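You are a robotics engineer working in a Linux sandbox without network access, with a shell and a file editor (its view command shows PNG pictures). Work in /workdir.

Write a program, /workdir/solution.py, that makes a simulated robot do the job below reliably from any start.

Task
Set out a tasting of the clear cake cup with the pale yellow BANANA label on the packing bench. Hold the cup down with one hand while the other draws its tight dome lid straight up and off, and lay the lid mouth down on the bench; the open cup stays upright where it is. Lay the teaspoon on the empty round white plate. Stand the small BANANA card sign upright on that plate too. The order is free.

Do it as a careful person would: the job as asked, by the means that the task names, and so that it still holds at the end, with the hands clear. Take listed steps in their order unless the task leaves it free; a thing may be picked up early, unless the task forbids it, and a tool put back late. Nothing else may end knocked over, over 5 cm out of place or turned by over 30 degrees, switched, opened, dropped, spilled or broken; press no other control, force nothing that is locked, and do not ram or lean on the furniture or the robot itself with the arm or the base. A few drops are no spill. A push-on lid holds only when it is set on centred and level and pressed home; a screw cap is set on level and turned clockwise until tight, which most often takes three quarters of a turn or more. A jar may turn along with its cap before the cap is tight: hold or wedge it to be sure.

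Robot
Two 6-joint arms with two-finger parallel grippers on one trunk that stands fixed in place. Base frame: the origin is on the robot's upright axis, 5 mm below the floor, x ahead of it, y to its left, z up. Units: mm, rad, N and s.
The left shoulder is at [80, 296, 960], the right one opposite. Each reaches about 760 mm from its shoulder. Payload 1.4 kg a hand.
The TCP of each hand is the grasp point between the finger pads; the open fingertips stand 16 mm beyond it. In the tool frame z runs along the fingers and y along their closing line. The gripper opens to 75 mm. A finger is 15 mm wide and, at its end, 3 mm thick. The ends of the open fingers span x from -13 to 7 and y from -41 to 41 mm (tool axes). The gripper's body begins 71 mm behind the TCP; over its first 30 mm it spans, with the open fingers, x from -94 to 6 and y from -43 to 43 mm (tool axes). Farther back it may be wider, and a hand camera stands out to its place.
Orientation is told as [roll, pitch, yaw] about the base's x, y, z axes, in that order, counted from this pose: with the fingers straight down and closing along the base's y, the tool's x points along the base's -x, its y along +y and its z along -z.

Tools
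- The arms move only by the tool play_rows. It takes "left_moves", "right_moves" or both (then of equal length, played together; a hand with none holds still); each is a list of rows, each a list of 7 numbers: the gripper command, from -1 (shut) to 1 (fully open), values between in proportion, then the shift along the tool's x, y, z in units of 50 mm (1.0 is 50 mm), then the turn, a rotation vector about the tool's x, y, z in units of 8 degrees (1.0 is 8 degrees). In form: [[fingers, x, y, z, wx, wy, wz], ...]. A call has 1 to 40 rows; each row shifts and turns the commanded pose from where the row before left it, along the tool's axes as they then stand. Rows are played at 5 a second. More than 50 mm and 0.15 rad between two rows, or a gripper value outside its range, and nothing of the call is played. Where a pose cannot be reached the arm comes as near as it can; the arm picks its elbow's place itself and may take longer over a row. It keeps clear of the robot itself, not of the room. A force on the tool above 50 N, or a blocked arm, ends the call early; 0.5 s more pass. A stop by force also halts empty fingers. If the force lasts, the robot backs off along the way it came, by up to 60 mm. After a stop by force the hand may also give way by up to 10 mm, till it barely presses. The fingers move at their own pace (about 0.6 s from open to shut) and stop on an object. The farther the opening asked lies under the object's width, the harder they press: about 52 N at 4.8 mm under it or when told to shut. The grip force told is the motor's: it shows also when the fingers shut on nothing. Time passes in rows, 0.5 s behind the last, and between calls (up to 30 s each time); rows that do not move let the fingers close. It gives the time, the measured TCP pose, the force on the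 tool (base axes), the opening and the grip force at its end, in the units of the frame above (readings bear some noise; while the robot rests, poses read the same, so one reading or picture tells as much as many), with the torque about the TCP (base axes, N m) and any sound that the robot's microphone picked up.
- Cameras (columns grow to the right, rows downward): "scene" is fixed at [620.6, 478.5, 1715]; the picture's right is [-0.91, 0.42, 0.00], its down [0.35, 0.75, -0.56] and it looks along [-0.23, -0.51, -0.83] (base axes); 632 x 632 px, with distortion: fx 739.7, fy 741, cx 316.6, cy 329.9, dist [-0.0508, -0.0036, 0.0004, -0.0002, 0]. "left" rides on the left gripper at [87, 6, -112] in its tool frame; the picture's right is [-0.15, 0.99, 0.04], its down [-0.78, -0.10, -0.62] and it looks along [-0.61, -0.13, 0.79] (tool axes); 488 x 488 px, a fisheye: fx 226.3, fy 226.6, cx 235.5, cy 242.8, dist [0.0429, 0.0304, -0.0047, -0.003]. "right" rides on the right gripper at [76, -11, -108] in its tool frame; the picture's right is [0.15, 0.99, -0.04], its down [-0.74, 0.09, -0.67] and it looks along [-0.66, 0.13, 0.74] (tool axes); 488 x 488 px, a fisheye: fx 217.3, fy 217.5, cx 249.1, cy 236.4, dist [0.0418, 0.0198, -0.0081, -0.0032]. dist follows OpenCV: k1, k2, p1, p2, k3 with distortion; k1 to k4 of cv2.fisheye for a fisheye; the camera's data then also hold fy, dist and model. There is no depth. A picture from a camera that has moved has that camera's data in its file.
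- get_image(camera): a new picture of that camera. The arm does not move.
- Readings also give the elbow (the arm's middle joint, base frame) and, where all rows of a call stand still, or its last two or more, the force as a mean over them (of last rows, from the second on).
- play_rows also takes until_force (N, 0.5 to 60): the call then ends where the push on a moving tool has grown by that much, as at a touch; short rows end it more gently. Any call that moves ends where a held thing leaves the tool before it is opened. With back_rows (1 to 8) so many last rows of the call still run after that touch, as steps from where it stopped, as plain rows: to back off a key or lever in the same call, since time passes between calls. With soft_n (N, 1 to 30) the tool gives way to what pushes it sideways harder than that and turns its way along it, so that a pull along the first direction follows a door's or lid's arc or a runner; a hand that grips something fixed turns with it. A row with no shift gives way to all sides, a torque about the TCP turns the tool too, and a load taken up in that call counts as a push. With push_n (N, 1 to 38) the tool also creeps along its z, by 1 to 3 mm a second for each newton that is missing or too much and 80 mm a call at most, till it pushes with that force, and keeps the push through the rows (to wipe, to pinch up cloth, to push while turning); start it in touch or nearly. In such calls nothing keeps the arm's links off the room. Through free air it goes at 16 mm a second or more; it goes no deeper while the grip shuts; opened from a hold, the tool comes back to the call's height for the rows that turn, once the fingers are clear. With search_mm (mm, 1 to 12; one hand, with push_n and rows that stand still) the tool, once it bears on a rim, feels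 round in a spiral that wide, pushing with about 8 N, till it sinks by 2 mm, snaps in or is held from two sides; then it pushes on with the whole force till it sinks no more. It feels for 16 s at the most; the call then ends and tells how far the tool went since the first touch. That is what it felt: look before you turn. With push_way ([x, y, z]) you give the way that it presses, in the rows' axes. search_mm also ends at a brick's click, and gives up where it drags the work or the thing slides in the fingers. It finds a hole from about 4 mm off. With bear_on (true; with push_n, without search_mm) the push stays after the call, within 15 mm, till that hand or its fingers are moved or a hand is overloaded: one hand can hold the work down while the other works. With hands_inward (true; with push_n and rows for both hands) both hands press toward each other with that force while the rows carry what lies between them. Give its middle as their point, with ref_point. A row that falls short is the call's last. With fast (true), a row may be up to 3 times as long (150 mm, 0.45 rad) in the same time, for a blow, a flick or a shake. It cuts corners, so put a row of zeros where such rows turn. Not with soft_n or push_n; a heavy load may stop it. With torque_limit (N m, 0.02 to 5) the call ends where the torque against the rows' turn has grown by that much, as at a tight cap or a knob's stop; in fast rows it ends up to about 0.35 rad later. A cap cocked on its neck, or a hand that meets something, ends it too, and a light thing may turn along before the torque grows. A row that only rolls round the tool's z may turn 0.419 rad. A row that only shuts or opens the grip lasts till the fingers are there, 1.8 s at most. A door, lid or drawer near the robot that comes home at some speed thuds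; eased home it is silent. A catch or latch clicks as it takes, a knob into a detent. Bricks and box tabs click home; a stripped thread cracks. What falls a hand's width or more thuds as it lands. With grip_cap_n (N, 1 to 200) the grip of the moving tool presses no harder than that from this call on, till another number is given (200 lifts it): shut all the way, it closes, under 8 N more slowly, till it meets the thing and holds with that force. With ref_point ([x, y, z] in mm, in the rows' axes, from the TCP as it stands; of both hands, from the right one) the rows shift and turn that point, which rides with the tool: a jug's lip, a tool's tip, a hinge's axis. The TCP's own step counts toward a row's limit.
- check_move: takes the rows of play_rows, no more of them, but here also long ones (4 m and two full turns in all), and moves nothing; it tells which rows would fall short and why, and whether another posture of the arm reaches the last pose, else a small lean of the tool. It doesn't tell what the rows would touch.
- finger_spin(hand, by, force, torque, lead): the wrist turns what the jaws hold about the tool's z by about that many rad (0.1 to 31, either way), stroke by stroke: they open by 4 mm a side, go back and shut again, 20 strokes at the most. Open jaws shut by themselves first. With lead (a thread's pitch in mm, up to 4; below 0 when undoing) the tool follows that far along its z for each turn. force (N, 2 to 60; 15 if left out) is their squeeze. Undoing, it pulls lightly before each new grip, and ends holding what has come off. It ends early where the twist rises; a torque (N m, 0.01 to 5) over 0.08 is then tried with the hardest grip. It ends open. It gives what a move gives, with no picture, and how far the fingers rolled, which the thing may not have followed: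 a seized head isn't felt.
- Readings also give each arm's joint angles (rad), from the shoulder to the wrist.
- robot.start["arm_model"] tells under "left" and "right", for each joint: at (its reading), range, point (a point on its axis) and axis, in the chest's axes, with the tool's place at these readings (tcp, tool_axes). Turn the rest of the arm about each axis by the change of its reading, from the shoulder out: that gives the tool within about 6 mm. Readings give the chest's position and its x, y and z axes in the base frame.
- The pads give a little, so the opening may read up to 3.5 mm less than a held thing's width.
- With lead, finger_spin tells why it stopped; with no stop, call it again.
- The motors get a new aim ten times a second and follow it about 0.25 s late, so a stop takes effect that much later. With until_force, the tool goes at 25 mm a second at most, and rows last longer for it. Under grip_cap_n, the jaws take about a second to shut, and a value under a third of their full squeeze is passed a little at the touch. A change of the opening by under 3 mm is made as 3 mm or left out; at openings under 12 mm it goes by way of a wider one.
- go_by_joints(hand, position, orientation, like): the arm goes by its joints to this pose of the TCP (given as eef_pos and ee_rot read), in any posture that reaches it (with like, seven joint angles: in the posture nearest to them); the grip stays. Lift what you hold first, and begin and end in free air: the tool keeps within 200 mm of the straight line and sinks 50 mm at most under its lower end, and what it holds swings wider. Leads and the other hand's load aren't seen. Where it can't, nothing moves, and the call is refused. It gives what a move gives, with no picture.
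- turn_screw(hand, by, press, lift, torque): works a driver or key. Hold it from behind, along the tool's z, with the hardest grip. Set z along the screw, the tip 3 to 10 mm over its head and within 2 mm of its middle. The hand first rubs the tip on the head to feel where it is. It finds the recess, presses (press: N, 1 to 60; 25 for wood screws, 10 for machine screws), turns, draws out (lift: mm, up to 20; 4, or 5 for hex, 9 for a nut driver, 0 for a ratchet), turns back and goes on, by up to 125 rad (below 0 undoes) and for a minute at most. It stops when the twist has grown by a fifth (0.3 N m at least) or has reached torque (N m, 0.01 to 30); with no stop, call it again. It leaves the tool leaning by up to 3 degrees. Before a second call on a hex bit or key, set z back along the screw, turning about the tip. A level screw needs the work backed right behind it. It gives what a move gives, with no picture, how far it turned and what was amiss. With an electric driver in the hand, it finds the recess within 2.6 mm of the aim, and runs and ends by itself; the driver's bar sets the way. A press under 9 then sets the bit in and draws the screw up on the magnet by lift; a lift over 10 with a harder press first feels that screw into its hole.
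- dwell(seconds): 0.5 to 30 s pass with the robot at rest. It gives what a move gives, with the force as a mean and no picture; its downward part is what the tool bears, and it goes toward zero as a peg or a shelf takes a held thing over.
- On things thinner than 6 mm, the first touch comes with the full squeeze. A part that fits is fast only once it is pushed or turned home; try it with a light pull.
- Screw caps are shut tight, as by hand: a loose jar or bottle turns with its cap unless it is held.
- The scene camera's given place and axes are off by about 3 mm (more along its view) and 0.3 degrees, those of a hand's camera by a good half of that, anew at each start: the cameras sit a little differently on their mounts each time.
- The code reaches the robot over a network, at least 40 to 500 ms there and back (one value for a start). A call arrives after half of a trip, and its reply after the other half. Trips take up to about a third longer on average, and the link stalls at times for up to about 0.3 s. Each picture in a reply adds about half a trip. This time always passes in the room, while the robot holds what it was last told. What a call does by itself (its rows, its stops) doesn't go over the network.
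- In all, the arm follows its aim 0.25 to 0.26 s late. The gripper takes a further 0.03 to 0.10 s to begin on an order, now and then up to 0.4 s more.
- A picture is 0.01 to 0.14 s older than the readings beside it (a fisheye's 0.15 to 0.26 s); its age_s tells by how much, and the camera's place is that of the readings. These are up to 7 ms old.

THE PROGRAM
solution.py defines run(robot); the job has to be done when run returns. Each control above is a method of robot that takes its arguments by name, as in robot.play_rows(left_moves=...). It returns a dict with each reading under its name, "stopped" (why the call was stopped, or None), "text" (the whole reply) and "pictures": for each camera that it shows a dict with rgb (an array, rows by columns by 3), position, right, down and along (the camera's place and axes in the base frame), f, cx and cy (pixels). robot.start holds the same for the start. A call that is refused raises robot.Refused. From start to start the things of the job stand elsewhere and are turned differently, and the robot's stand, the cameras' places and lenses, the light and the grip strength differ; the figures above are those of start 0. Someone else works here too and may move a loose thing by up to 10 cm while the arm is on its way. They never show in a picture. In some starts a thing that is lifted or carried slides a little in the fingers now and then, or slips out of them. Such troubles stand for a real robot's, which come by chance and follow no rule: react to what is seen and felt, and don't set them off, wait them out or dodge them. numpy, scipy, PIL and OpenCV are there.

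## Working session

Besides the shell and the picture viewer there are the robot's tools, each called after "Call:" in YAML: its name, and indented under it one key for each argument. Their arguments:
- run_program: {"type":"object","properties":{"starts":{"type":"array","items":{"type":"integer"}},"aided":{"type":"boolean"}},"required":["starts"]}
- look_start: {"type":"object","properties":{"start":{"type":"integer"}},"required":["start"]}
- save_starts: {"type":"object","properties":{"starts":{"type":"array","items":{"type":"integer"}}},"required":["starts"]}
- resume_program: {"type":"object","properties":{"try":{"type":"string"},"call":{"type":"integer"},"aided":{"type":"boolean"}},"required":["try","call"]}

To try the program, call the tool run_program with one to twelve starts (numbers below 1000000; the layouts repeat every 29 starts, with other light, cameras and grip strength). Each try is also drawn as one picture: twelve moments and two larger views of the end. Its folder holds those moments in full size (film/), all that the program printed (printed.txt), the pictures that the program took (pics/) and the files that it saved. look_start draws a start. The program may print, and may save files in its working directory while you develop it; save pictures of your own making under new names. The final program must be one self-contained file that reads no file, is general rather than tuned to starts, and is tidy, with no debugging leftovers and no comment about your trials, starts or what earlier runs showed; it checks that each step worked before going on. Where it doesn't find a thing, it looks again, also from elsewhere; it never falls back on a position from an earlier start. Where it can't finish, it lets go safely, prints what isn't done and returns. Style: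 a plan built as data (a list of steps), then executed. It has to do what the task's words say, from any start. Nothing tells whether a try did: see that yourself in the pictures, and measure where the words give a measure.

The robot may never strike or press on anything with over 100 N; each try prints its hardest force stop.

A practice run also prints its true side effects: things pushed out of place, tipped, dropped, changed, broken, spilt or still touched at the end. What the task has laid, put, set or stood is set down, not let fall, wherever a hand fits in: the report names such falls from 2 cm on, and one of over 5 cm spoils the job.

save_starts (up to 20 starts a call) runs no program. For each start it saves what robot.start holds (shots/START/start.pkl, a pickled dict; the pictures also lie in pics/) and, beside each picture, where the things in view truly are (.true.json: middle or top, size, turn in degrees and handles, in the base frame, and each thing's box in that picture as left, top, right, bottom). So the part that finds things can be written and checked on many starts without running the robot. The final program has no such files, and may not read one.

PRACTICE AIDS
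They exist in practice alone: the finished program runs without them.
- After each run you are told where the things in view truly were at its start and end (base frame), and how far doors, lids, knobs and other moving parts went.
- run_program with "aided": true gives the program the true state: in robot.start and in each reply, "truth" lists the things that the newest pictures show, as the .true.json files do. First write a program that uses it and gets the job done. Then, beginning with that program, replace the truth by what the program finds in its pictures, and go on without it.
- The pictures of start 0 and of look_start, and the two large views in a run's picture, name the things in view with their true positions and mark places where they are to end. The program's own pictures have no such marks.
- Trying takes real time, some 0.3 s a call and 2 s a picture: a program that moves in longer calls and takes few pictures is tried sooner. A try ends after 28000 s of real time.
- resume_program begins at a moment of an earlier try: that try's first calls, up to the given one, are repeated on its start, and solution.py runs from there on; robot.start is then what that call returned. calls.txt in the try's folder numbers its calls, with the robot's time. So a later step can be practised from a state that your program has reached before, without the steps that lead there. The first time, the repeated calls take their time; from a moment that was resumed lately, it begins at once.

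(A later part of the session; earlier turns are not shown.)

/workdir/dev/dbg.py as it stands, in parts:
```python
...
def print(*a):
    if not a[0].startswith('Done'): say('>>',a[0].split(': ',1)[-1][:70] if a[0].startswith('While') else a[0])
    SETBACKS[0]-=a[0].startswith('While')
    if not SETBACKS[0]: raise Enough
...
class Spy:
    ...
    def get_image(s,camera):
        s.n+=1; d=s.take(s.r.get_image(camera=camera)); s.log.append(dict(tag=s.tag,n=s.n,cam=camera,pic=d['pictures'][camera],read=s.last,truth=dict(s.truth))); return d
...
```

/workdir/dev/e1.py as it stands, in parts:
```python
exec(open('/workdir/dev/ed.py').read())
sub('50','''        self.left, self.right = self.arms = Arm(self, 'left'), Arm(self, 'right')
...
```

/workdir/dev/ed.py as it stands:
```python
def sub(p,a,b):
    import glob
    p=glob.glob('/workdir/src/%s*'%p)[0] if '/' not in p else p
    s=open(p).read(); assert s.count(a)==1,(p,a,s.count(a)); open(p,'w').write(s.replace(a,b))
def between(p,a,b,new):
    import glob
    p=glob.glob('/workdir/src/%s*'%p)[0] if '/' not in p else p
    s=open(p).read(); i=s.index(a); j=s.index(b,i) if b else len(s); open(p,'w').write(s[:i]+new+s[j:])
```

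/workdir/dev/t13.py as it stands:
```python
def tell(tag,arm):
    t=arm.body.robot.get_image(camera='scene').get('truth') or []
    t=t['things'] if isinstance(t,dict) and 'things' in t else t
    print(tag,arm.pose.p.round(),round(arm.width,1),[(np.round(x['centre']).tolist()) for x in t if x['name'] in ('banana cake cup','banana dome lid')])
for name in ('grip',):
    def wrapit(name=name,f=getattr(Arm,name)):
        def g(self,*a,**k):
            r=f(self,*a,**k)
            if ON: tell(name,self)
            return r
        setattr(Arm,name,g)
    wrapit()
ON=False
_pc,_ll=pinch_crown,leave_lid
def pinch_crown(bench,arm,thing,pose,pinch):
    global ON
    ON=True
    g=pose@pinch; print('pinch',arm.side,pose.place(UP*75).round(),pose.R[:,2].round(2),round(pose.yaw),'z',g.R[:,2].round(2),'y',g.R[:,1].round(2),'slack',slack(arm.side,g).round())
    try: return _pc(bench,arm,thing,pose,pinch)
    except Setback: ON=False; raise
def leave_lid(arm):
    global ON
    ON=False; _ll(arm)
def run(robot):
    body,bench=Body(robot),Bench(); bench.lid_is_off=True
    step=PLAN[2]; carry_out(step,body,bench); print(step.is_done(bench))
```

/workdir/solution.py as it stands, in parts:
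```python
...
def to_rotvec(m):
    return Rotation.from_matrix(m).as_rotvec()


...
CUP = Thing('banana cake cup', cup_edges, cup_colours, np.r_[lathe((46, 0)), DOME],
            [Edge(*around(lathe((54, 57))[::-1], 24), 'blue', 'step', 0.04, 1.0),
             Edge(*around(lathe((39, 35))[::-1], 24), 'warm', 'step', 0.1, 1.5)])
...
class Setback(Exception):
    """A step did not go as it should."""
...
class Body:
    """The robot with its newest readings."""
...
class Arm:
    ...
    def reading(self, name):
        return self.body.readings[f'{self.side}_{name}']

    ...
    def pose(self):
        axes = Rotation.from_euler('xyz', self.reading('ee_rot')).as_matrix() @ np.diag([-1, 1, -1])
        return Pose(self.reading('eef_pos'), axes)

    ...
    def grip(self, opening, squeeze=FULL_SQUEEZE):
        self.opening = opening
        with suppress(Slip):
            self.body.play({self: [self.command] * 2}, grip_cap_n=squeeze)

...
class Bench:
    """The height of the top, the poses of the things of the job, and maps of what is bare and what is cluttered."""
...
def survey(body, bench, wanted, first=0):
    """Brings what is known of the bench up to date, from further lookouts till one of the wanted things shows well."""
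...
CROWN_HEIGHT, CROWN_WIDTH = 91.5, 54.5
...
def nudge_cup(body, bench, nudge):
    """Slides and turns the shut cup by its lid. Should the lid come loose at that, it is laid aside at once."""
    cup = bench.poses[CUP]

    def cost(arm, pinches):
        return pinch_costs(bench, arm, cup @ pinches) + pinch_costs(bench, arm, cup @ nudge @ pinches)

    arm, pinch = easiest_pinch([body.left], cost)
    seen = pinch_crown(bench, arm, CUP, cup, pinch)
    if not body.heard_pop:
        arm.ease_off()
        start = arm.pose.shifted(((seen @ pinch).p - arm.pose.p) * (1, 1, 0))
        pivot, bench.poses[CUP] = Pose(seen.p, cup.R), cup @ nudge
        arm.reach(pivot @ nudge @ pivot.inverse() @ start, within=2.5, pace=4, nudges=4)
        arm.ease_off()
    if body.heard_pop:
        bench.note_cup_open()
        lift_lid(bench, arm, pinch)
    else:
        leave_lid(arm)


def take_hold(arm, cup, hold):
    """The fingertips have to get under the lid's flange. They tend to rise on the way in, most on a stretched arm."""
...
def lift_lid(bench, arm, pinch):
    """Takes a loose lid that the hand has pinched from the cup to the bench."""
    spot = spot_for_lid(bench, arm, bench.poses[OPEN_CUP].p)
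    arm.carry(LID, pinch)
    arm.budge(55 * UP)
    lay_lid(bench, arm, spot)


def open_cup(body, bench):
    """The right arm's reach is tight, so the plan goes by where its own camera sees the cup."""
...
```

```bash
cd /workdir && cat src/50*.py src/60*.py src/80*.py src/90*.py
```

```text
# ---------------------------------------------------------------- moving the arms

FULL_OPENING = 75.0
FULL_SQUEEZE = 200.0
ROWS_PER_CALL = 40
NO_LOAD = np.zeros((0, 3))


class Setback(Exception):
    """A step did not go as it should."""


class Slip(Setback):
    """What a hand held has left it."""


class Body:
    """The robot with its newest readings."""

    def __init__(self, robot):
        self.robot = robot
        self.readings = robot.start
        self.sounds = ''
        self.left, self.right = self.arms = Arm(self, 'left'), Arm(self, 'right')

    @property
    def heard_pop(self):
        return 'pop' in self.sounds

    def play(self, paths, **options):
        """Plays equally long lists of commanded poses, one for each arm that moves. Tells whether all were reached."""
        moves = {f'{arm.side}_moves': arm.rows(path) for arm, path in paths.items()}
        try:
            self.readings = self.robot.play_rows(**moves, **options)
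        except self.robot.Refused as refusal:
            raise Setback(f'a move was refused: {refusal}') from refusal
        stopped, text = self.readings['stopped'], self.readings['text']
        self.sounds += str(self.readings.get('heard') or '')
        last_row = re.search(r'hand out of reach.*?row (\d+)', text)
        for arm in self.arms:
            *_, before, last = [arm.command] * 2 + paths.get(arm, [])[:last_row and int(last_row[1])]
            short = re.search(arm.side + r' hand out of reach.*?short by ([\d.]+) mm', text)
            lacking = min(float(short[1]) / (norm(last.p - before.p) + 0.1), 1) if short else 0
            arm.command = arm.pose if stopped else last.toward(before, lacking)
            if stopped and 'left the tool' in stopped and f'({arm.side} hand)' in stopped:
                arm.load = NO_LOAD
        if stopped:
            raise (Slip if 'left the tool' in stopped else Setback)(f'a move was stopped: {stopped}')
        return not last_row

    def sweep(self, aims, rows):
        """Moves the arms' commanded poses together, in at least so many rows. Tells whether they got there."""
        aims = {arm: reachable(arm.side, aim) for arm, aim in aims.items()}
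        rows = max(rows, 1 + int(np.max([np.divide(arm.command.gap(aim), (30, 6)) for arm, aim in aims.items()])))
        shares = np.arange(1, rows + 1) / rows
        return self.play({arm: [arm.command.toward(aim, share) for share in shares] for arm, aim in aims.items()})

    def view(self, camera):
        view = View(self.robot.get_image(camera=camera)['pictures'][camera])
        for arm in self.arms:
            own = arm.side == camera
            for part in hand_parts(arm.width)[:3 if own else None]:
                view.hide(arm.pose.place(part), 3 if own else 8)
        return view


class Arm:
    def __init__(self, body, side):
        self.body, self.side = body, side
        self.command = self.pose
        self.opening = self.width
        self.load = NO_LOAD  # points on what it carries, in tool axes
        self.loaded_at = None

    def reading(self, name):
        return self.body.readings[f'{self.side}_{name}']

    @property
    def pose(self):
        axes = Rotation.from_euler('xyz', self.reading('ee_rot')).as_matrix() @ np.diag([-1, 1, -1])
        return Pose(self.reading('eef_pos'), axes)

    @property
    def width(self):
        return self.reading('width')

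    def view(self):
        return self.body.view(self.side)

    def rows(self, path):
        fingers = float(np.clip(2 * self.opening / FULL_OPENING - 1, -1, 1))
        steps = [before.inverse() @ after for before, after in zip([self.command] + path, path)]
        return [[fingers, *(step.p / 50).tolist(), *(np.degrees(to_rotvec(step.R)) / 8).tolist()] for step in steps]

    def follow(self, way, pace):
        """Moves the commanded pose through the given ones, by at most `pace` mm a row."""
        way = [self.command] + [reachable(self.side, pose) for pose in way]
        gaps = np.array([a.gap(b) for a, b in zip(way, way[1:])])
        marks = np.r_[0, np.cumsum(np.maximum(gaps[:, 0] / pace, gaps[:, 1] / min(7.5, pace / 2)) + 1e-6)]
        stops = np.interp(np.linspace(0, marks[-1], int(np.ceil(marks[-1])) + 1)[1:], marks, np.arange(len(way)))
        legs = np.minimum(stops.astype(int), len(way) - 2)
        path = [way[leg].toward(way[leg + 1], stop - leg) for leg, stop in zip(legs, stops)]
        for first in range(0, len(path), ROWS_PER_CALL):
            self.body.play({self: path[first:first + ROWS_PER_CALL]})

    def glide(self, target, pace=10.0):
        """Goes straight to a pose, allowing for the lag that the joints have now."""
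        aim = Pose(self.command.p + target.p - self.pose.p, target.R @ self.pose.R.T @ self.command.R)
        self.follow([aim], pace)

    def reach(self, target, within=1.5, pace=10.0, nudges=8):
        """Goes to a pose and nudges the sticking joints till the readings show it there (mm and degrees)."""
        if slack(self.side, target) < -40:
            raise Setback(f'a place is beyond the {self.side} arm')
        if max(self.pose.gap(target)) > 8:
            self.glide(target, pace)
        per_degree = np.radians([1, 1, 1, *np.degrees([1, 1, 1])])[:, None]
        for _ in range(nudges):
            gap, lag = max(self.pose.gap(target)), norm(self.command.p - self.pose.p)
            if gap < (within if lag < 33 else 10) or norm(self.reading('wrist_force')) > 20:
                break
            if lag > 45:
                self.follow([self.pose], pace)
                raise Setback(f'something is in the way of the {self.side} hand')
            joints = within_limits(joints_for(self.side, self.command))
            slopes = jacobian(self.side, joints) * per_degree
            miss = np.r_[target.p - self.pose.p, np.degrees(to_rotvec(target.R @ self.pose.R.T))]
            nudge = np.linalg.solve(slopes.T @ slopes + 0.25 * np.eye(6), slopes.T @ miss)
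            self.follow([tool_pose(self.side, within_limits(joints + 0.85 * nudge))], pace)

    def travel(self, target, floor, pace=35.0):
        """Swings to a pose by the joints, raised at the shoulder so that hand and load pass above `floor(points)`."""
        ends = [within_limits(joints_for(self.side, pose)) for pose in (self.command, target)]
        joints = np.linspace(*ends, 25)
        lifts = np.arange(40.0)[:, None] * np.array([0, -1, 0, 0, 0, 0])
        points = tool_pose(self.side, joints[:, None] + lifts).place(np.r_[hand_points(self.width), self.load])
        needed = np.argmax(np.all(points[..., 2] >= floor(points), -1), 1)
        arch = np.minimum(np.maximum.accumulate(needed), np.maximum.accumulate(needed[::-1])[::-1])
        joints = joints + lifts[arch]
        joints = np.r_[np.linspace(ends[0], joints[0], 6), joints, np.linspace(joints[-1], ends[1], 6)]
        self.follow([tool_pose(self.side, q) for q in joints], pace)

    def touch_down(self, target):
        """Lowers the hand toward a pose, and a little beyond if need be, till it stops sinking."""
        heights = [self.pose.p[2]]
        while len(heights) < 18 and heights[-1] > target.p[2] - 25:
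            drift = np.clip(0.4 * (target.p - self.pose.p), -1, 1)
            self.follow([self.command.shifted((drift[0], drift[1], -3.5))], 3.5)
            heights.append(self.pose.p[2])
            slack_taken_up = heights[0] - heights[-1] > 4 or len(heights) > 7
            if slack_taken_up and len(heights) > 2 and heights[-3] - heights[-1] < 2:
                return

    def ease_off(self):
        """Raises the aim till the hand no longer bears down on what it holds."""
        height = self.pose.p[2]
        for _ in range(8):
            if self.pose.p[2] < height + 1.5:
                self.budge(4 * UP)

    def grip(self, opening, squeeze=FULL_SQUEEZE):
        self.opening = opening
        with suppress(Slip):
            self.body.play({self: [self.command] * 2}, grip_cap_n=squeeze)

    def open_wide(self):
        """A small change of the opening may be left out; it is then ordered anew, by way of a feeble grip."""
        self.grip(FULL_OPENING)
        for _ in range(5):
            if self.reading('grip_force') > 1:
                self.grip(0, 1)
                self.grip(FULL_OPENING, 1)

    def carry(self, thing, held):
        self.load, self.loaded_at = held.inverse().place(thing.solid[::1 + len(thing.solid) // 40]), self.pose

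    def budge(self, shift, pace=5.0):
        self.follow([self.command.shifted(shift)], pace)


# ---------------------------------------------------------------- what is known of the bench

MAP_CORNER, MAP_SHAPE, CELL = np.array([200.0, -750.0]), (110, 225), 6.0
USUAL_LEVEL, CLUTTER_HEIGHT = 900.0, 110.0


def map_cells(points):
    cells = np.clip(((points[..., :2] - MAP_CORNER) / CELL).round(), 0, np.array(MAP_SHAPE) - 1).astype(np.int32)
    return cells[..., 0], cells[..., 1]


def footprint(points):
    hull = cv2.convexHull(np.stack(map_cells(points)[::-1], -1))
    return cv2.fillConvexPoly(np.zeros(MAP_SHAPE, np.float32), hull, 1)


def room_within(area):
    return cv2.distanceTransform(area.astype(np.uint8), cv2.DIST_L2, 5) * CELL


class Bench:
    """The height of the top, the poses of the things of the job, and maps of what is bare and what is cluttered."""

    def __init__(self):
        self.level = USUAL_LEVEL
        self.poses = {}
        self.certain = set()  # things that showed well in the newest survey
        self.settled = set()  # things that have been seen where they are to end
        self.lid_is_off = False
        self.cup_home = None
        self.spent_views = []  # where a hand's camera stood for grasps that came to nothing
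        self.bare = np.zeros(MAP_SHAPE, np.float32)
        self.cluttered = np.zeros(MAP_SHAPE, np.float32)

    @property
    def places(self):
        x, y = np.indices(MAP_SHAPE) * CELL + MAP_CORNER[:, None, None]
        return vector(x, y, self.level)

    @property
    def top(self):
        """The map of all that lies behind the front edge."""
        return np.maximum.accumulate(self.bare)

    def places_in_reach(self):
        places = self.places
        nearest = np.min([norm(places - shoulder) for shoulder in SHOULDER.values()], 0)
        return places[(nearest < 720) & (places[..., 0] > 280)]

    def note_cup_open(self):
        self.lid_is_off, self.poses[OPEN_CUP] = True, self.poses.pop(CUP)

    def over_plate(self, points):
        return norm((points - self.poses[PLATE].p)[..., :2]) < PLATE_RADIUS

    def solids(self, ignored=()):
        return [pose.place(thing.solid) for thing, pose in self.poses.items() if thing not in ignored]

    def skyline(self, margin, ignored=()):
        """A function that tells the height of whatever stands within `margin` of points, over the top."""
        heights = CLUTTER_HEIGHT * self.cluttered
        for solid in self.solids(ignored):
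            heights = np.maximum(heights, footprint(solid) * (solid[:, 2].max() - self.level))
        heights = cv2.dilate(heights, disc(margin / CELL))
        return lambda points: heights[map_cells(points)]

    def high_road(self, points):
        return self.level + CLUTTER_HEIGHT

    def low_road(self, points):
        return self.level + 40 + self.skyline(25)(points)

    def crowding(self, points, ignored=()):
        """A cost for each set of points that grows as they come near other things."""
        cost = 0
        for margin, weight in ((0, 80), (12, 40), (24, 15), (36, 5)):
            heights = self.skyline(margin, ignored)(points)
            depth = np.where(heights > 0, self.level + heights + margin / 2 - points[..., 2], 0)
            cost = cost + weight * ramp(depth.max(-1), 0, 10)
        return cost


# ---------------------------------------------------------------- planning how to open the cup

# The cup and its lid are wider than the hands open. Both have ten flats, one of them under the label. One hand pinches
# the lid at the edge of its crown while the other holds the cup's wall. A cup that is just beyond the right arm, or
# turned the wrong way, first gets a nudge. The nudge, the hold and the pinch are poses in the cup's axes.
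Opening = namedtuple('Opening', 'cost nudge holder hold puller pinch')
CORNERS = np.arange(18, 360, 36)
CROWN_HEIGHT, CROWN_WIDTH = 91.5, 54.5
CORNER_WIDTH = 64.0  # fingers that close farther than this slide off the cup's wall
SHOVE = 25  # how far the holding hand pushes the cup as the lid lets go


def crown_grip(way, down):
    return upright((0, 0, 0), way) @ Pose((7, 0, CROWN_HEIGHT), pointing(0, down)) @ Pose((-5, 0, -16))


LAYING = crown_grip(0, 31)
LEANING = Pose((45, 0, 37.5), turn('y', 44)) @ Pose(-UP * LID_MOUTH)  # a lid that rests on the top and the cup's rim


def way_of(pose):
    return unit(pose.R[..., 2] * (1, 1, 0))


def backed(pose, back, up=0.0):
    return pose.shifted(UP * up - way_of(pose) * back)


def hand_costs(bench, costs, poses):
    """Adds the cost of crowding to those of the poses that can be reached."""
    reached = np.isfinite(costs)
    costs[reached] += 0.5 * bench.crowding(poses[reached].place(hand_points(FULL_OPENING)), [CUP, OPEN_CUP, LID])
    return costs


def pinch_costs(bench, arm, poses):
    return hand_costs(bench, strain(arm, backed(poses, -3, 10)), poses)


def hold_costs(bench, arm, poses):
    spare = slack(arm.side, poses)
    return hand_costs(bench, np.where(spare > -4, 4 * np.maximum(7 - spare, 0), np.inf), poses)


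def corner_holds(body, bench, cups):
    """The left hand grips the wall across a corner, low down so that the lid clears its fingers at the pop."""
    off, down, lean = combinations((-5, 0, 5), (45, 48, 52), (-7, 0, 7))
    axes, low = turn('x', lean) @ pointing(0, down, 180), np.array([0, 5, 10])
    holds = upright((0, 0, 0), CORNERS[:, None] + off) @ Pose((-28, 0, 30), axes) @ Pose((-3, 0, -16))
    pinches = crown_grip(CORNERS[:, None] + 108, 19 - low)
    holding = hold_costs(bench, body.left, cups @ holds) + np.abs(lean) + 2 * np.abs(off) + np.abs(down - 47) / 2
    pinching = pinch_costs(bench, body.right, cups @ pinches) + low / 2
    return body.left, holds, holding, body.right, pinches, pinching


def fingertip_holds(body, bench, cups):
    """The stretched right arm's shut fingertips bear on a flat: a weaker hold, but one that reaches farther."""
    down = np.array([4, 9])
    holds = upright((0, 0, 0), CORNERS[:, None] + 90) @ Pose((-48, 0, 45), pointing(0, down, -90)) @ Pose((3, 0, -16))
    pinches = crown_grip(CORNERS[:, None], 20)
    wrist_yaw = joints_for('right', cups @ holds)[..., 4]
    holding = hold_costs(bench, body.right, cups @ holds) + 45 + down + np.abs(wrist_yaw - 7) / 2
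    return body.right, holds, holding, body.left, pinches, pinch_costs(bench, body.left, cups @ pinches)


def plan_opening(body, bench, place):
    """The easiest way to open the cup, if it stands at this place, that keeps it near where it first stood."""
    cup, noted = Pose(place, bench.poses[CUP].R), bench.poses[CUP]
    home = (bench.cup_home or noted).shifted(place - noted.p)
    x, y, turns = combinations(np.arange(-32, 17, 8), np.arange(-32, 33, 8), np.arange(-18, 19, 3))
    cups, slide = upright(place + vector(x, y, 0), cup.yaw + turns), np.hypot(x, y)

    def straying(places):
        return np.maximum(norm(places - home.p) - 25, 0) ** 2 / 5

    nudging = 14 * (slide + np.abs(turns) > 0) + slide / 2 + np.abs(turns) / 4
    nudging += straying(cups.p) + np.maximum(np.abs(wrap(cups.yaw - home.yaw)) - 15, 0) ** 2 / 2
    options = []
    for scheme in (corner_holds, fingertip_holds):
        holder, holds, holding, puller, pinches, pinching = scheme(body, bench, cups[:, None, None])
        holding += straying(cups.p[:, None, None] + SHOVE * way_of(cups[:, None, None] @ holds))
        costs = holding.min(2) + pinching.min(2) + nudging[:, None]
        k, corner = np.unravel_index(np.argmin(costs), costs.shape)
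        hold, pinch = holds[corner, np.argmin(holding[k, corner])], pinches[corner, np.argmin(pinching[k, corner])]
        options.append(Opening(costs[k, corner], cup.inverse() @ cups[k], holder, hold, puller, pinch))
    plan = min(options, key=lambda option: option.cost)
    if np.isinf(plan.cost):
        raise Setback('the two hands cannot both reach the cup')
    return plan


def spot_for_lid(bench, arm, near):
    """The lid's pose on a bare place, turned the way that the hand should come."""
    places, costs = bare_places(bench, LID, LID_RADIUS)
    ways = azimuth(places - SHOULDER[arm.side])[:, None] + np.arange(-45, 46, 15)
    spots = upright(places[:, None] - UP * LID_MOUTH, ways)
    costs = (costs + norm(places - near) / 6)[:, None] + awkwardness(bench, arm, spots @ LAYING, FULL_OPENING, [LID])
    if not np.isfinite(costs).any():
        raise Setback('there is no bare place for the lid within reach')
    return spots[np.unravel_index(np.argmin(costs), costs.shape)]


# ---------------------------------------------------------------- the plan

Step = namedtuple('Step', 'text things attempts action is_done')


def is_on_plate(thing, radius, bench):
    """Whether all of a thing is within this radius of the plate's middle."""
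    if thing not in bench.poses:
        return False
    return norm((bench.poses[thing].place(thing.solid) - bench.poses[PLATE].p)[:, :2]).max() < radius


def is_open(bench):
    return bench.lid_is_off


def lid_is_laid(bench):
    return LID in bench.poses


PLAN = [
    Step('lay the teaspoon on the plate', {SPOON}, 8,
         partial(put_on_plate, SPOON), partial(is_on_plate, SPOON, PLATE_RADIUS + 15)),
    Step('draw the lid off the banana cake cup', {CUP, OPEN_CUP}, 4, open_cup, is_open),
    Step('lay the lid mouth down on the bench', {OPEN_CUP, LID}, 3, move_lid, lid_is_laid),
    Step('stand the sign on the plate', {SIGN}, 8,
         partial(put_on_plate, SIGN), partial(is_on_plate, SIGN, PLATE_FLAT_RADIUS + 7)),
]


def carry_out(step, body, bench):
    """Acts and looks in turn, till the step shows as done."""
    if not step.things & bench.certain and not step.is_done(bench):
        survey(body, bench, step.things)
    for attempt in range(step.attempts):
        if step.is_done(bench):
            return
        if not step.things & bench.poses.keys():
            print(f'Cannot {step.text}: it is not to be seen from any lookout.')
            return
        try:
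            step.action(body, bench)
            survey(body, bench, step.things)
        except Setback as setback:
            print(f'While trying to {step.text}: {setback}.')
            let_go(body, bench)
            survey(body, bench, step.things, first=attempt % len(LOOKOUTS))


def run(robot):
    body, bench = Body(robot), Bench()
    for arm in body.arms:
        arm.follow([arm.command.raised(max(bench.level + CLUTTER_HEIGHT - arm.pose.p[2], 0))], 35)
    for step in PLAN:
        carry_out(step, body, bench)
        if step.is_done(bench):
            bench.settled |= step.things
    for step in PLAN:
        print(f'{"Done" if step.is_done(bench) else "NOT done"}: {step.text}.')
```

```bash
cd /workdir && cat src/65*.py src/70*.py src/75*.py
```

```text
# ---------------------------------------------------------------- surveying the bench

SURE, LIKELY, CHANCE = 0.3, 0.15, 0.08
# For the left and the right hand: where they wait out of the scene camera's way, and from where they look.
PARKED = {'left': Pose((380, 330, 1130), pointing(-20, 57)), 'right': Pose((380, -330, 1130), pointing(20, 57))}
LOOKOUTS = [(Pose((465, 170, 1075), pointing(-15, 64)), Pose((445, -270, 1075), pointing(15, 64))),
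            (Pose((520, 290, 1090), pointing(-35, 68)), Pose((500, -170, 1090), pointing(-15, 68))),
            (Pose((430, 90, 1060), pointing(10, 60)), Pose((480, -400, 1060), pointing(45, 64)))]


def look_around(body, bench, lookouts):
    for arm in body.arms:
        arm.opening = FULL_OPENING
        arm.travel(PARKED[arm.side], bench.high_road)
    views = [body.view('scene')]
    for arm, pose in zip(body.arms, lookouts):
        arm.travel(pose, bench.high_road)
        views.append(arm.view())
        arm.travel(PARKED[arm.side], bench.high_road)
    return views


def line_up(views, bench):
    """Finds the plate, and at first the top's height; turns the hands' views so that they agree on them."""
    plates = {view: seen for view in views for seen in search(view, PLATE, bench.places_in_reach())[:1]
              if seen.quality > PLATE.least_quality}
    if not plates:
        raise Setback('the plate is not to be seen')
    best = max(plates, key=lambda view: plates[view].quality - 0.25 * view.fisheye)
    if PLATE not in bench.poses:
        bench.level = plates[best].pose.p[2]
    middle = best.grounded(plates[best].pose, bench.level).p
    bench.poses[PLATE] = upright(middle)
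    for view in views:
        pose, quality = plates.get(view) or examine(view, PLATE, PLATE.fit(view, upright(middle), 7).pose, 7)
        if quality > PLATE.least_quality:
            eye, normal = view.camera.p, pose.R[:, 2] if view.fisheye else UP
            swing, _ = Rotation.align_vectors([unit(middle - eye), UP], [unit(pose.p - eye), normal])
            view.camera = Pose(middle + swing.apply(eye - pose.p), swing.as_matrix() @ view.camera.R)


def stage(view, bench, on_plate):
    """A view confined to the top or to the plate, with the known things on it masked, and the places there."""
    places = bench.places_in_reach()
    places = places[bench.over_plate(places) == on_plate]
    view = view.without(bench.solids([PLATE] if on_plate else []))
    if on_plate:  # the views are lined up on it
        view.sway = STEADY
    places = places[view.shows(places)]
    abreast = np.abs(places[:, 0] - bench.poses[PLATE].p[0] + 15) < 40
    return confined(view, places[abreast | on_plate]), places


def chart(views, bench):
    """Maps the bare top, and as clutter whatever else lies behind its front edge, bar the things of the job."""
    known = sum(cv2.dilate(footprint(solid), disc(5)) for solid in bench.solids())
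    bare, seen, shaded = np.zeros((3, *MAP_SHAPE), bool)
    for view in views:
        in_sight = view.without(bench.solids()).shows(bench.places, 0)
        bare |= in_sight & (view.at(stage(view, bench, False)[0].bare, bench.places) > 0)
        seen |= in_sight
        shaded |= view.shows(bench.places, 0) & ~in_sight
    bench.bare = np.where(seen, bare, bench.bare)
    others = bench.top * (bench.bare + known + (shaded & ~seen) == 0)
    bench.cluttered = cv2.morphologyEx(others, cv2.MORPH_OPEN, disc(4))


def resting_level(bench, thing, places):
    return bench.level + PLATE_FLOOR * bench.over_plate(places) - LID_MOUTH * (thing is LID)


def confirm(views, bench, thing, pose):
    """The sum of what all views bear out of a thing at about this pose, and the pose on which they agree best."""
    found = {view: examine(view, thing, pose, 7) for view in views if view.shows(pose.place(thing.solid.mean(0)), 0)}
    support = {view: seen.quality - CHANCE for view, seen in found.items() if seen.quality > CHANCE}
    poses = {view: view.grounded(found[view].pose, resting_level(bench, thing, pose.p)) for view in support}

    def dissent(choice):
        return sum(support[view] * (1 if view.fisheye else 1.8) * norm(choice.p - poses[view].p) for view in poses)

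    return Sighting(min(poses.values(), key=dissent, default=pose), sum(support.values()))


def lead(found):
    """The best sighting's pose, and how far it is ahead of those that disagree with it."""
    best = max(found, key=lambda seen: seen.quality, default=Sighting(None, 0))
    if best.quality < LIKELY:
        return None, 0
    rivals = [seen.quality for seen in found if max(seen.pose.gap(best.pose)) > 25]
    return best.pose, best.quality - 0.8 * max(rivals, default=0)


def sightings(views, bench, thing):
    """Where a thing shows: where it was last, or else anywhere on the top or the plate in the three newest views."""
    last = bench.poses.pop(thing, None)
    stages = {on_plate: [stage(view, bench, on_plate) for view in views] for on_plate in (False, True)}

    def both_ways(pose):
        staged = [view for view, _ in stages[bench.over_plate(pose.p)]]
        return [confirm(staged, bench, thing, pose @ upright((0, 0, 0), yaw)) for yaw in (0, 180)[:1 + (thing is SIGN)]]

    found = both_ways(last) if last else []
    found[:1] = [seen._replace(quality=1.3 * seen.quality + 0.05) for seen in found[:1]]
    if lead(found)[1] < SURE:
        for view, places in stages[False][:3] + stages[True][:3]:
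            places[:, 2] = resting_level(bench, thing, places)
            for seen in search(view, thing, places)[:3]:
                pose = view.grounded(seen.pose, resting_level(bench, thing, seen.pose.p))
                if seen.quality > CHANCE and all(max(pose.gap(other.pose)) > 6 for other in found):
                    found += both_ways(pose)
    return found


def locate(views, bench, thing):
    """A doubtful sighting neither moves a settled thing nor counts for a lid that no hand has laid down."""
    last = bench.poses.get(thing)
    pose, certainty = lead(sightings(views, bench, thing))
    if certainty >= SURE:
        bench.certain.add(thing)
    elif thing in bench.settled or (thing is LID and not last):
        pose = last
    if pose:
        bench.poses[thing] = turned_to_label(views, CUP, pose) if thing is CUP else pose


def survey(body, bench, wanted, first=0):
    """Brings what is known of the bench up to date, from further lookouts till one of the wanted things shows well."""
    views, bench.certain = [], set()
    for lookouts in LOOKOUTS[first:] + LOOKOUTS[:first]:
        with suppress(Setback):
            newest = look_around(body, bench, lookouts)
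            line_up(newest, bench)
            views = newest + [view for view in views if view.fisheye]
            for thing in (*((OPEN_CUP, LID) if bench.lid_is_off else (CUP,)), SPOON, SIGN):
                if thing not in bench.certain:
                    locate(views, bench, thing)
            chart(views, bench)
        if bench.certain & wanted:
            return


# ---------------------------------------------------------------- planning the spoon's and the sign's way to the plate

PAD = np.array([-3.0, 0.0, 8.0])
HAND_CAMERA = np.array([82.0, 0.0, -110.0])
THINNEST = 1.2

# A thing is pinched at one of its `points`, the likeliest first, in the plane through its x axis that leans by `lean`;
# the fingers may meet that plane up to `play` degrees aslant. It is set down with a `gentle` squeeze, at one of the
# `offsets` from the plate's middle, allowing for its `overshoot` ahead of the hand; the fingers then open by `parting`.
Handling = namedtuple('Handling', 'points lean play opening gentle offsets overshoot parting')
HANDLING = {SPOON: Handling(vector((-5, 12, -25, -42), 0, 10), 0, 20, 34, 6, (39,), 0, 13),
            SIGN: Handling(vector((0, -20, 20), -4, 35), SIGN_LEAN, 36, 48, 20, (12, 18, 24, 30), 5, 22)}
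Transfer = namedtuple('Transfer', 'cost arm grasp held spot')


def short_of(poses, mm):
    """The poses from which the hand comes down to these, halfway between straight down and along its fingers."""
    return poses.shifted(mm * unit(UP - poses.R[..., 2]))


def vantage(thing, grasps):
    """From where the hand looks before it grasps. The sign shows poorly edge-on, so it is viewed from its front."""
    stations = short_of(grasps, 65)
    lacking = np.maximum(85 - (stations.place(HAND_CAMERA) - SIGN_CARD.mean(0)) @ SIGN_FRONT, 0) * (thing is SIGN)
    return stations.shifted(lacking[..., None] * SIGN_FRONT)


def strain(arm, poses):
    """A cost that grows as the joints near their limits, and is infinite out of reach."""
    spare = slack(arm.side, poses)
    return np.where(spare > 0, np.maximum(22 - spare, 0) ** 2 / 12, np.inf)


def awkwardness(bench, arm, poses, opening, ignored):
    """The cost of working at each pose: strain there and on the way in, crowding, and nearness to the top."""
    cost = strain(arm, poses) + 0.3 * strain(arm, short_of(poses, 60))
    reached = np.isfinite(cost)
    headroom = poses[reached].place(np.concatenate(hand_parts(opening)[2:]))[..., 2].min(-1) - bench.level
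    headroom -= PLATE_HEIGHT * (PLATE in ignored)
    cost[reached] += bench.crowding(poses[reached].place(hand_points(opening)), ignored)
    cost[reached] += np.where(headroom > 6, np.maximum(30 - headroom, 0), np.inf)
    return cost


def grasps_of(thing, skews=(0,), slants=(0,)):
    """Hand poses on a thing, with costs: a row for each way of holding it, a column for each way of meeting it."""
    how = HANDLING[thing]
    point, side, down = combinations(np.arange(len(how.points)), (0, 180), np.arange(30, 151, 5))
    skew, slant = combinations(skews, slants)
    aligned = Pose(R=turn('z', side) @ pointing(0, down)) @ Pose(-PAD)
    met = Pose(how.points[point, None], turn('z', skew) @ turn('x', slant * how.play - how.lean))
    holding = (down - 90) ** 2 / 80 + norm(how.points[point] - how.points[0]) ** 2 / 25
    return met @ aligned[:, None], holding[:, None] + skew ** 2 / 20 + 70 * slant ** 2


def plan_transfer(arms, bench, thing):
    """The easiest way to take a thing to the plate, or else to a spot from which the rest of the way is easy."""
    opening, (held, _) = HANDLING[thing].opening, grasps_of(thing)
    grasps, grasp_costs = grasps_of(thing, np.arange(-50, 51, 10), np.linspace(-1, 1, 9))
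    lookouts = bench.poses[thing] @ vantage(thing, grasps)
    grasp_costs += bench.crowding(lookouts.place(hand_points(opening)[::2]), [thing]) / 2
    grasp_costs += sum(50 * np.exp(-(norm(lookouts.place(HAND_CAMERA) - eye) / 50) ** 2) for eye in bench.spent_views)
    taking = {arm: awkwardness(bench, arm, bench.poses[thing] @ grasps, opening, [thing]) + grasp_costs
              + np.maximum(-slack(arm.side, lookouts), 0) for arm in arms}

    def easiest(spots, leaving):
        costs = {arm: taking[arm].min(1) + leaving[arm].min(1) for arm in arms}
        arm = min(arms, key=lambda arm: costs[arm].min())
        k = np.argmin(costs[arm])
        grasp, spot = grasps[k, np.argmin(taking[arm][k])], spots[np.argmin(leaving[arm][k])]
        return Transfer(costs[arm][k], arm, grasp, held[k, 0], spot)

    spots, costs = spots_on_plate(bench, thing)
    serving = {arm: awkwardness(bench, arm, spots @ held, opening, [thing, PLATE]) + costs for arm in arms}
    direct = easiest(spots, serving)
    spots, costs = spots_on_the_way(bench, thing)
    if direct.cost < 150 or not len(costs):
        return direct
    regrasps, regrasp_costs = grasps_of(thing, (-40, -20, 0, 20, 40))
    onward = [(awkwardness(bench, arm, spots[:, None, None] @ regrasps, opening, [thing]) + regrasp_costs).min(2)
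              + serving[arm].min(1) for arm in arms]
    costs += np.min(onward, (0, 2)) + 30
    relayed = easiest(spots, {arm: awkwardness(bench, arm, spots @ held, opening, [thing]) + costs for arm in arms})
    return min(direct, relayed, key=lambda plan: plan.cost)


def ground_plan(thing):
    return around(thing.solid, 6)[0] * (1, 1, 0)


def spots_on_plate(bench, thing):
    """Poses beside the plate's middle, with a cost for nearing its rim or what is already on it.

    Lying crosswise costs too, as the hands could hardly set the other thing alongside.
    """
    yaw, side, offset = combinations(np.arange(0, 360, 10), (72, 90, 108, 252, 270, 288), HANDLING[thing].offsets)
    middle = bench.poses[PLATE].p
    spots = upright(middle + offset[:, None] * heading(yaw + side), yaw)
    extent = norm(spots.place(ground_plan(thing)) - middle).max(-1)
    costs = (extent - extent.min()) ** 2 / 3 + 40 * heading(yaw)[:, 1] ** 2
    for other in bench.poses.keys() & HANDLING.keys() - {thing}:
        gaps = spots.place(ground_plan(thing))[:, :, None] - bench.poses[other].place(ground_plan(other))
        costs += np.maximum(24 - norm(gaps[..., :2]).min((1, 2)), 0) ** 2 / 3
    return spots.raised(PLATE_FLOOR), costs - costs.min()


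def bare_places(bench, thing, radius):
    """Places on the top for a thing of this radius, with a cost for want of room."""
    room = room_within(bench.bare)[::3, ::3]
    places, room = bench.places[::3, ::3][room > radius], room[room > radius]
    nearby = places[:, None] + lathe((radius + 15, 0), (radius / 2, 0))[::4]
    return places, np.maximum(radius + 40 - room, 0) ** 2 / 10 + bench.crowding(nearby, [thing])


def spots_on_the_way(bench, thing):
    """Poses on the top, near both arms and well behind its edge, at which a thing can be left to be taken anew."""
    places, costs = bare_places(bench, thing, 40)
    distances = np.sum([norm(places - shoulder) for shoulder in SHOULDER.values()], 0)
    place, yaw = combinations(np.argsort(costs + distances)[:40], np.arange(0, 360, 20))
    spots = upright(places[place], yaw)
    margin = room_within(bench.top)[map_cells(spots.place(0.7 * ground_plan(thing)))].min(1)
    spots, risk = spots[margin > 10], np.maximum(40 - margin[margin > 10], 0) ** 2 / 6
    return spots, risk + bench.crowding(spots.place(1.2 * ground_plan(thing)), [thing])


# ---------------------------------------------------------------- taking and setting down

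def track(view, thing, pose):
    """Where a thing that is expected at about this pose shows in a view; None if it doesn't."""
    best, sight = thing.fit(view, pose, 6), pose.p - view.camera.p
    across = unit(np.cross(sight, UP))
    for aside, step in ((0.09, 60), (0.18, 36)):
        if best.quality < thing.least_quality + 0.1:
            for x, y, _ in aside * heading(np.arange(0, 360, step)):
                nearby = pose.shifted(x * across * norm(sight) + y * np.cross(sight, across))
                best = max(best, thing.fit(view, nearby, 6), key=lambda seen: seen.quality)
    if thing is SIGN:  # its long edges fit nearly as well when they are slid along themselves
        slid = [thing.fit(view, best.pose @ Pose((x, 0, 0)), 4) for x in (-20, 0, 20)]
        best = max(best, *slid, key=lambda seen: seen.quality)
    return best.pose if best.quality > thing.least_quality and thing.colours(view, best.pose) > 0.3 else None


def close_in(arm, thing, pose, stations, within=2.5):
    """Takes the hand through poses told in the thing's axes, steering by its camera. Returns the pose as seen."""
    for station in stations:
        arm.reach(pose @ station, within)
        pose = track(arm.view(), thing, pose)
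        if pose is None:
            raise Setback(f'the {thing.name} is not where it was')
    return pose


def take(bench, thing, plan):
    arm, pose = plan.arm, bench.poses.pop(thing)
    arm.opening, lookout = HANDLING[thing].opening, vantage(thing, plan.grasp)
    bench.spent_views.append((pose @ lookout).place(HAND_CAMERA))
    arm.travel(pose @ lookout, bench.high_road)
    pose = close_in(arm, thing, pose, [lookout])
    if thing is SPOON:
        pose = close_in(arm, thing, pose, [short_of(plan.grasp, 35)])
        arm.reach(pose @ plan.grasp.raised(10))
        arm.touch_down(pose @ plan.grasp)
    else:
        arm.reach(pose @ short_of(plan.grasp, 68), within=4)  # one finger has to cross the card's top edge
        arm.reach(pose @ short_of(plan.grasp, 42), within=4)
        arm.reach(pose @ plan.grasp, within=2.5)
    arm.grip(0)
    if arm.width < THINNEST:
        raise Setback(f'the fingers missed the {thing.name}')
    bench.spent_views.clear()
    arm.carry(thing, plan.held)
    arm.budge(55 * UP, 8)


def release(arm, parting=22):
    arm.load = NO_LOAD
    arm.grip(min(arm.width + parting, FULL_OPENING))
    arm.follow([arm.command.raised(20), short_of(arm.command, 55).raised(20)], 10)


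def set_down(bench, thing, plan):
    arm, plate = plan.arm, bench.poses[PLATE]
    allowance = HANDLING[thing].overshoot * np.sign(plan.held.R[0, 0])
    final = plate.inverse() @ plan.spot @ plan.held.shifted((allowance, 0, 0))
    arm.travel(plate @ final.raised(45), bench.high_road if thing is SPOON else bench.low_road, pace=20)
    if bench.over_plate(plan.spot.p):
        plate = close_in(arm, PLATE, plate, [final.raised(45), final.raised(25)])
    arm.grip(0, HANDLING[thing].gentle)
    arm.reach(plate @ final.raised(14))
    arm.touch_down(plate @ final)
    bench.poses[thing] = plan.spot
    release(arm, HANDLING[thing].parting)


def put_on_plate(thing, body, bench):
    plan = plan_transfer(body.arms, bench, thing)
    if np.isinf(plan.cost):
        raise Setback(f'no hand can take the {thing.name}')
    take(bench, thing, plan)
    set_down(bench, thing, plan)


def let_go(body, bench):
    """Puts back what a hand still carries, and takes both hands up and away."""
    for arm in reversed(body.arms):
        with suppress(Setback):
            if len(arm.load):
                arm.travel(arm.loaded_at.raised(30), bench.low_road, pace=20)
                arm.reach(arm.loaded_at.raised(15))
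                arm.touch_down(arm.loaded_at)
        with suppress(Setback):
            if arm.pose.p[2] < bench.level + CLUTTER_HEIGHT + 30:
                release(arm)
```

```bash
cd /workdir && cat > dev/t16.py <<'EOF'
def tell(tag,arm):
    t=arm.body.robot.get_image(camera='scene').get('truth') or []
    print(tag,arm.side[0],arm.pose.p.round().astype(int),(arm.command.p-arm.pose.p).round().astype(int),np.degrees(to_rotvec(arm.command.R@arm.pose.R.T)).round().astype(int),np.round(arm.reading('wrist_force')).astype(int),round(arm.width,1),[np.r_[x['centre'],x['yaw'],x['tilt']].round().astype(int).tolist() for x in t if x['name'] in ('banana cake cup',)][0])
for name in ('grip','ease_off'):
    def wrapit(name=name,f=getattr(Arm,name)):
        def g(self,*a,**k):
            if name=='ease_off': tell('pre',self)
            try: return f(self,*a,**k)
            finally: tell(name+str(a),self)
        setattr(Arm,name,g)
    wrapit()
_ll=leave_lid
def leave_lid(arm):
    print('axes',arm.pose.R.T.round(2).tolist())
    arm.grip(CROWN_WIDTH-8,3)
    arm.grip(CROWN_WIDTH+5,3)
    _ll(arm); tell('left',arm); raise Setback('stop')
def run(robot):
    body,bench=Body(robot),Bench(); survey(body,bench,{CUP})
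    try: open_cup(body,bench)
    except Setback as e: print(e)
EOF
cat src/[0-9]*.py dev/t16.py > solution.py
```

```text
(no output)
```

Call:
resume_program:
  try: "103_start274"
  call: 55
  aided: true

```text
start 274: the program ran to its end; ended at 180 s after 56 calls; force stops 0; side effects: none; picture: runs/107_start274/film.png
truly, at the start (base frame, mm): banana cake cup middle [560.0, 272.0, 924.0], turned -111.0 degrees; teaspoon middle [461.0, 116.0, 904.0], turned 17.0 degrees; side plate middle [473.0, -97.0, 906.0], turned -9.0 degrees; banana sign middle [446.0, -258.0, 922.0], turned 129.0 degrees; banana dome lid middle [560.0, 272.0, 971.0], turned -111.0 degrees; small banana cake middle [560.0, 272.0, 931.0], turned -83.0 degrees; carrot dome lid middle [600.0, -546.0, 971.0], turned -57.0 degrees; small carrot cake middle [600.0, -546.0, 931.0], turned -130.0 degrees; carrot cake cup middle [600.0, -546.0, 924.0], turned -57.0 degrees
truly, at the end (base frame, mm): banana cake cup middle [533.0, 272.0, 924.0], turned -102.0 degrees; teaspoon middle [479.0, -65.0, 911.0], turned -13.0 degrees; side plate middle [473.0, -97.0, 906.0], turned -9.0 degrees; banana sign middle [446.0, -258.0, 922.0], turned 129.0 degrees; banana dome lid middle [533.0, 272.0, 971.0], turned -102.0 degrees; small banana cake middle [533.0, 273.0, 931.0], turned -74.0 degrees; microwave door middle [822.0, 281.0, 1037.0], turned to 0.0 degrees (shut 0.0, open 100.0); spare silk sunflower middle [679.0, -298.0, 947.0], turned 84.0 degrees; carrot dome lid middle [600.0, -546.0, 971.0], turned -57.0 degrees; glass of glaze middle [642.0, -10.0, 939.0], turned 84.0 degrees; microwave power dial middle [770.0, 56.0, 1091.0], turned to 180.0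 degrees (shut 0.0, open 180.0); bud pot middle [677.0, -298.0, 922.0], turned 84.0 degrees; small carrot cake middle [600.0, -546.0, 931.0], turned -130.0 degrees; microwave timer dial middle [770.0, 56.0, 994.0], turned to 0.0 degrees (shut 0.0, open 300.0); carrot cake cup middle [600.0, -546.0, 924.0], turned -57.0 degrees; cream jug middle [679.0, -136.0, 946.0], turned -162.0 degrees
truly, parts that move: microwave power dial turns from 0 (shut) to 180 (open) degrees: 180 at the start, 180 to 180 on the way, 180 at the end; microwave timer dial turns from 0 (shut) to 300 (open) degrees: 0 at the start, 0 to 0 on the way, 0 at the end; microwave door turns from 0 (shut) to 100 (open) degrees: 0 at the start, 0 to 0 on the way, 0 at the end
grip(49.5, 3) l [552 276 999] [  4   1 -10] [0 1 0] [-3  2  0] 72.2 [561, 272, 924, -110, 0]
grip(46.5,) l [ 557  275 1006] [ -2   3 -24] [0 4 1] [-2  1  4] 56.7 [567, 271, 925, -110, 0]
pre l [ 557  275 1006] [ -2   3 -24] [0 4 1] [-2  1  4] 56.7 [567, 271, 925, -110, 0]
ease_off() l [ 556  275 1007] [ -1   2 -14] [1 3 1] [0 0 0] 55.6 [566, 271, 925, -110, 1]
pre l [ 529  274 1010] [ -7  -1 -27] [1 5 0] [-1  0  2] 54.6 [541, 274, 926, -97, 3]
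ease_off() l [ 521  274 1012] [ 0  0 -5] [0 2 0] [ 0  0 -1] 54.6 [528, 273, 927, -98, 3]
axes [[-0.26, 0.22, -0.94], [0.46, 0.88, 0.08], [0.85, -0.41, -0.33]]
grip(46.5, 3) l [ 521  274 1012] [ 0 -1 -5] [0 1 0] [ 1  0 -1] 54.8 [528, 273, 927, -98, 3]
grip(59.5, 3) l [ 520  274 1010] [ 1  0 -3] [0 1 0] [1 1 0] 59.8 [533, 272, 924, -102, 0]
grip(75.0,) l [ 520  274 1010] [ 1  0 -3] [0 1 0] [1 0 0] 74.8 [533, 272, 924, -102, 0]
left l [ 482  289 1077] [3 2 5] [ 0 -1  0] [ 1 -2 -4] 74.8 [533, 272, 924, -102, 0]
stop
```

```bash
cd /workdir && python3 - <<'EOF'
exec(open('/workdir/dev/ed.py').read())
sub('85','''        lift_lid(bench, arm, pinch)
    else:
        leave_lid(arm)
''','''        lift_lid(bench, arm, pinch)
    else:
        for opening in (CROWN_WIDTH - 8, CROWN_WIDTH + 5):  # a sudden release would flick the cup away
            arm.grip(opening, 3)
        leave_lid(arm)
''')
EOF
cat src/[0-9]*.py dev/t13.py > solution.py; cat runs/103_start271/printed.txt; sed -n 118,131p runs/103_start271/calls.txt | cut -c1-220
```

```text
While trying to draw the lid off the banana cake cup: the lid has slipped out of the fingers.
While trying to lay the lid mouth down on the bench: the fingers find no hold on the lid.
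While trying to lay the lid mouth down on the bench: the lid is not where it was.
While trying to lay the lid mouth down on the bench: the fingers find no hold on the lid.
Done: lay the teaspoon on the plate.
Done: draw the lid off the banana cake cup.
NOT done: lay the lid mouth down on the bench.
Done: stand the sign on the plate.
118 166.4 s play_rows
119 167.4 s play_rows
120 168.4 s play_rows
121 169.4 s play_rows
122 170.4 s play_rows
123 172.1 s play_rows
124 175.1 s play_rows
125 176.3 s play_rows
126 178.7 s play_rows
127 183.2 s play_rows
128 184.0 s play_rows
129 187.8 s play_rows
130 187.9 s get_image
131 189.8 s play_rows
```

Call:
resume_program:
  try: "103_start271"
  call: 129
  aided: true

```text
start 271: the program ran to its end; ended at 476 s after 230 calls; force stops 0; side effects: cup banana was moved or tipped; picture: runs/108_start271/film.png
truly, at the start (base frame, mm): banana cake cup middle [530.0, 148.0, 929.0], turned -81.0 degrees; teaspoon middle [442.0, 79.0, 908.0], turned 84.0 degrees; side plate middle [515.0, -150.0, 911.0], turned -45.0 degrees; banana sign middle [538.0, -318.0, 926.0], turned -108.0 degrees; small banana cake middle [530.0, 148.0, 935.0], turned -53.0 degrees; banana dome lid middle [530.0, 148.0, 976.0], turned -81.0 degrees; cream jug middle [700.0, -248.0, 951.0], turned 178.0 degrees; right bench cupboard door middle [433.0, -496.0, 511.0], turned to 0.0 degrees (shut 0.0, open 108.0)
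truly, at the end (base frame, mm): banana cake cup middle [564.0, 114.0, 929.0], turned -86.0 degrees; teaspoon middle [503.0, -111.0, 917.0], turned 7.0 degrees; side plate middle [515.0, -150.0, 911.0], turned -45.0 degrees; banana sign middle [538.0, -318.0, 926.0], turned -108.0 degrees; banana dome lid middle [525.0, 138.0, 953.0], turned -107.0 degrees; small banana cake middle [564.0, 115.0, 935.0], turned -57.0 degrees; cream jug middle [700.0, -248.0, 951.0], turned 178.0 degrees; spare silk sunflower middle [749.0, -389.0, 952.0], turned 92.0 degrees; bud pot middle [746.0, -389.0, 927.0], turned 92.0 degrees; carrot dome lid middle [681.0, -618.0, 976.0], turned -85.0 degrees
truly, parts that move: right bench cupboard door turns from 0 (shut) to 108 (open) degrees: 0 at the start, 0 to 0 on the way, 0 at the end; microwave door turns from 0 (shut) to 100 (open) degrees: 0 at the start, 0 to 0 on the way, 0 at the end; microwave power dial turns from 0 (shut) to 180 (open) degrees: 180 at the start, 180 to 180 on the way, 180 at the end; microwave timer dial turns from 0 (shut) to 300 (open) degrees: 0 at the start, 0 to 0 on the way, 0 at the end; left bench cupboard door turns from 0 (shut) to 108 (open) degrees: 0 at the start, 0 to 0 on the way, 0 at the end; stand mixer beater turns from 0 (shut) to 180 (open) degrees: 0 at the start, 0 to 0 on the way, 0 at the end
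ck 50.0
grip [484. 165. 970.] 48.1 [[546.0, 124.0, 929.0], [504.0, 143.0, 953.0]]
grip [483. 165. 966.] 48.1 [[546.0, 122.0, 929.0], [506.0, 142.0, 953.0]]
grip [483. 165. 966.] 75.1 [[546.0, 122.0, 929.0], [506.0, 142.0, 953.0]]
grip [486. 166. 970.] 48.1 [[547.0, 121.0, 929.0], [506.0, 141.0, 953.0]]
grip [486. 167. 967.] 48.1 [[547.0, 121.0, 929.0], [506.0, 141.0, 953.0]]
grip [486. 167. 967.] 75.1 [[547.0, 121.0, 929.0], [506.0, 141.0, 953.0]]
grip [482. 164. 969.] 48.1 [[547.0, 121.0, 929.0], [506.0, 141.0, 953.0]]
grip [483. 165. 968.] 48.1 [[547.0, 121.0, 929.0], [506.0, 141.0, 953.0]]
grip [483. 165. 966.] 75.1 [[547.0, 121.0, 929.0], [506.0, 141.0, 953.0]]
While trying to lay the lid mouth down on the bench: the fingers find no hold on the lid.
pinch right [494. 148. 948.] [-0.6   0.35  0.72] -175 z [ 0.36  0.76 -0.54] y [-0.78 -0.07 -0.62] slack 57.0
grip [485. 162. 971.] 48.1 [[547.0, 121.0, 929.0], [506.0, 141.0, 953.0]]
grip [486. 163. 970.] 48.1 [[547.0, 121.0, 929.0], [506.0, 141.0, 953.0]]
grip [486. 163. 970.] 75.1 [[547.0, 121.0, 929.0], [506.0, 141.0, 953.0]]
grip [484. 161. 970.] 48.1 [[546.0, 120.0, 929.0], [505.0, 139.0, 953.0]]
grip [484. 162. 969.] 48.1 [[547.0, 120.0, 929.0], [505.0, 139.0, 953.0]]
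grip [484. 162. 969.] 75.1 [[547.0, 120.0, 929.0], [505.0, 139.0, 953.0]]
grip [482. 163. 974.] 48.1 [[546.0, 120.0, 929.0], [505.0, 139.0, 953.0]]
grip [481. 162. 967.] 48.1 [[546.0, 120.0, 929.0], [505.0, 139.0, 953.0]]
grip [481. 162. 966.] 75.1 [[546.0, 120.0, 929.0], [505.0, 139.0, 953.0]]
While trying to lay the lid mouth down on the bench: the fingers find no hold on the lid.
pinch right [495. 146. 948.] [-0.6   0.35  0.72] -169 z [ 0.29  0.75 -0.59] y [-0.79 -0.15 -0.59] slack 50.0
grip [505. 165. 966.] 48.1 [[564.0, 114.0, 929.0], [525.0, 137.0, 953.0]]
grip [505. 165. 965.] 48.1 [[564.0, 114.0, 929.0], [525.0, 138.0, 953.0]]
grip [506. 165. 965.] 75.1 [[564.0, 114.0, 929.0], [525.0, 138.0, 953.0]]
grip [506. 163. 971.] 48.1 [[564.0, 114.0, 929.0], [525.0, 138.0, 953.0]]
grip [506. 164. 967.] 48.1 [[564.0, 114.0, 929.0], [525.0, 138.0, 953.0]]
grip [506. 164. 966.] 75.1 [[564.0, 114.0, 929.0], [525.0, 138.0, 953.0]]
grip [503. 165. 972.] 48.1 [[564.0, 114.0, 929.0], [525.0, 138.0, 953.0]]
grip [503. 164. 965.] 48.1 [[564.0, 114.0, 929.0], [525.0, 138.0, 953.0]]
grip [503. 164. 965.] 75.1 [[564.0, 114.0, 929.0], [525.0, 138.0, 953.0]]
While trying to lay the lid mouth down on the bench: the fingers find no hold on the lid.
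False
```

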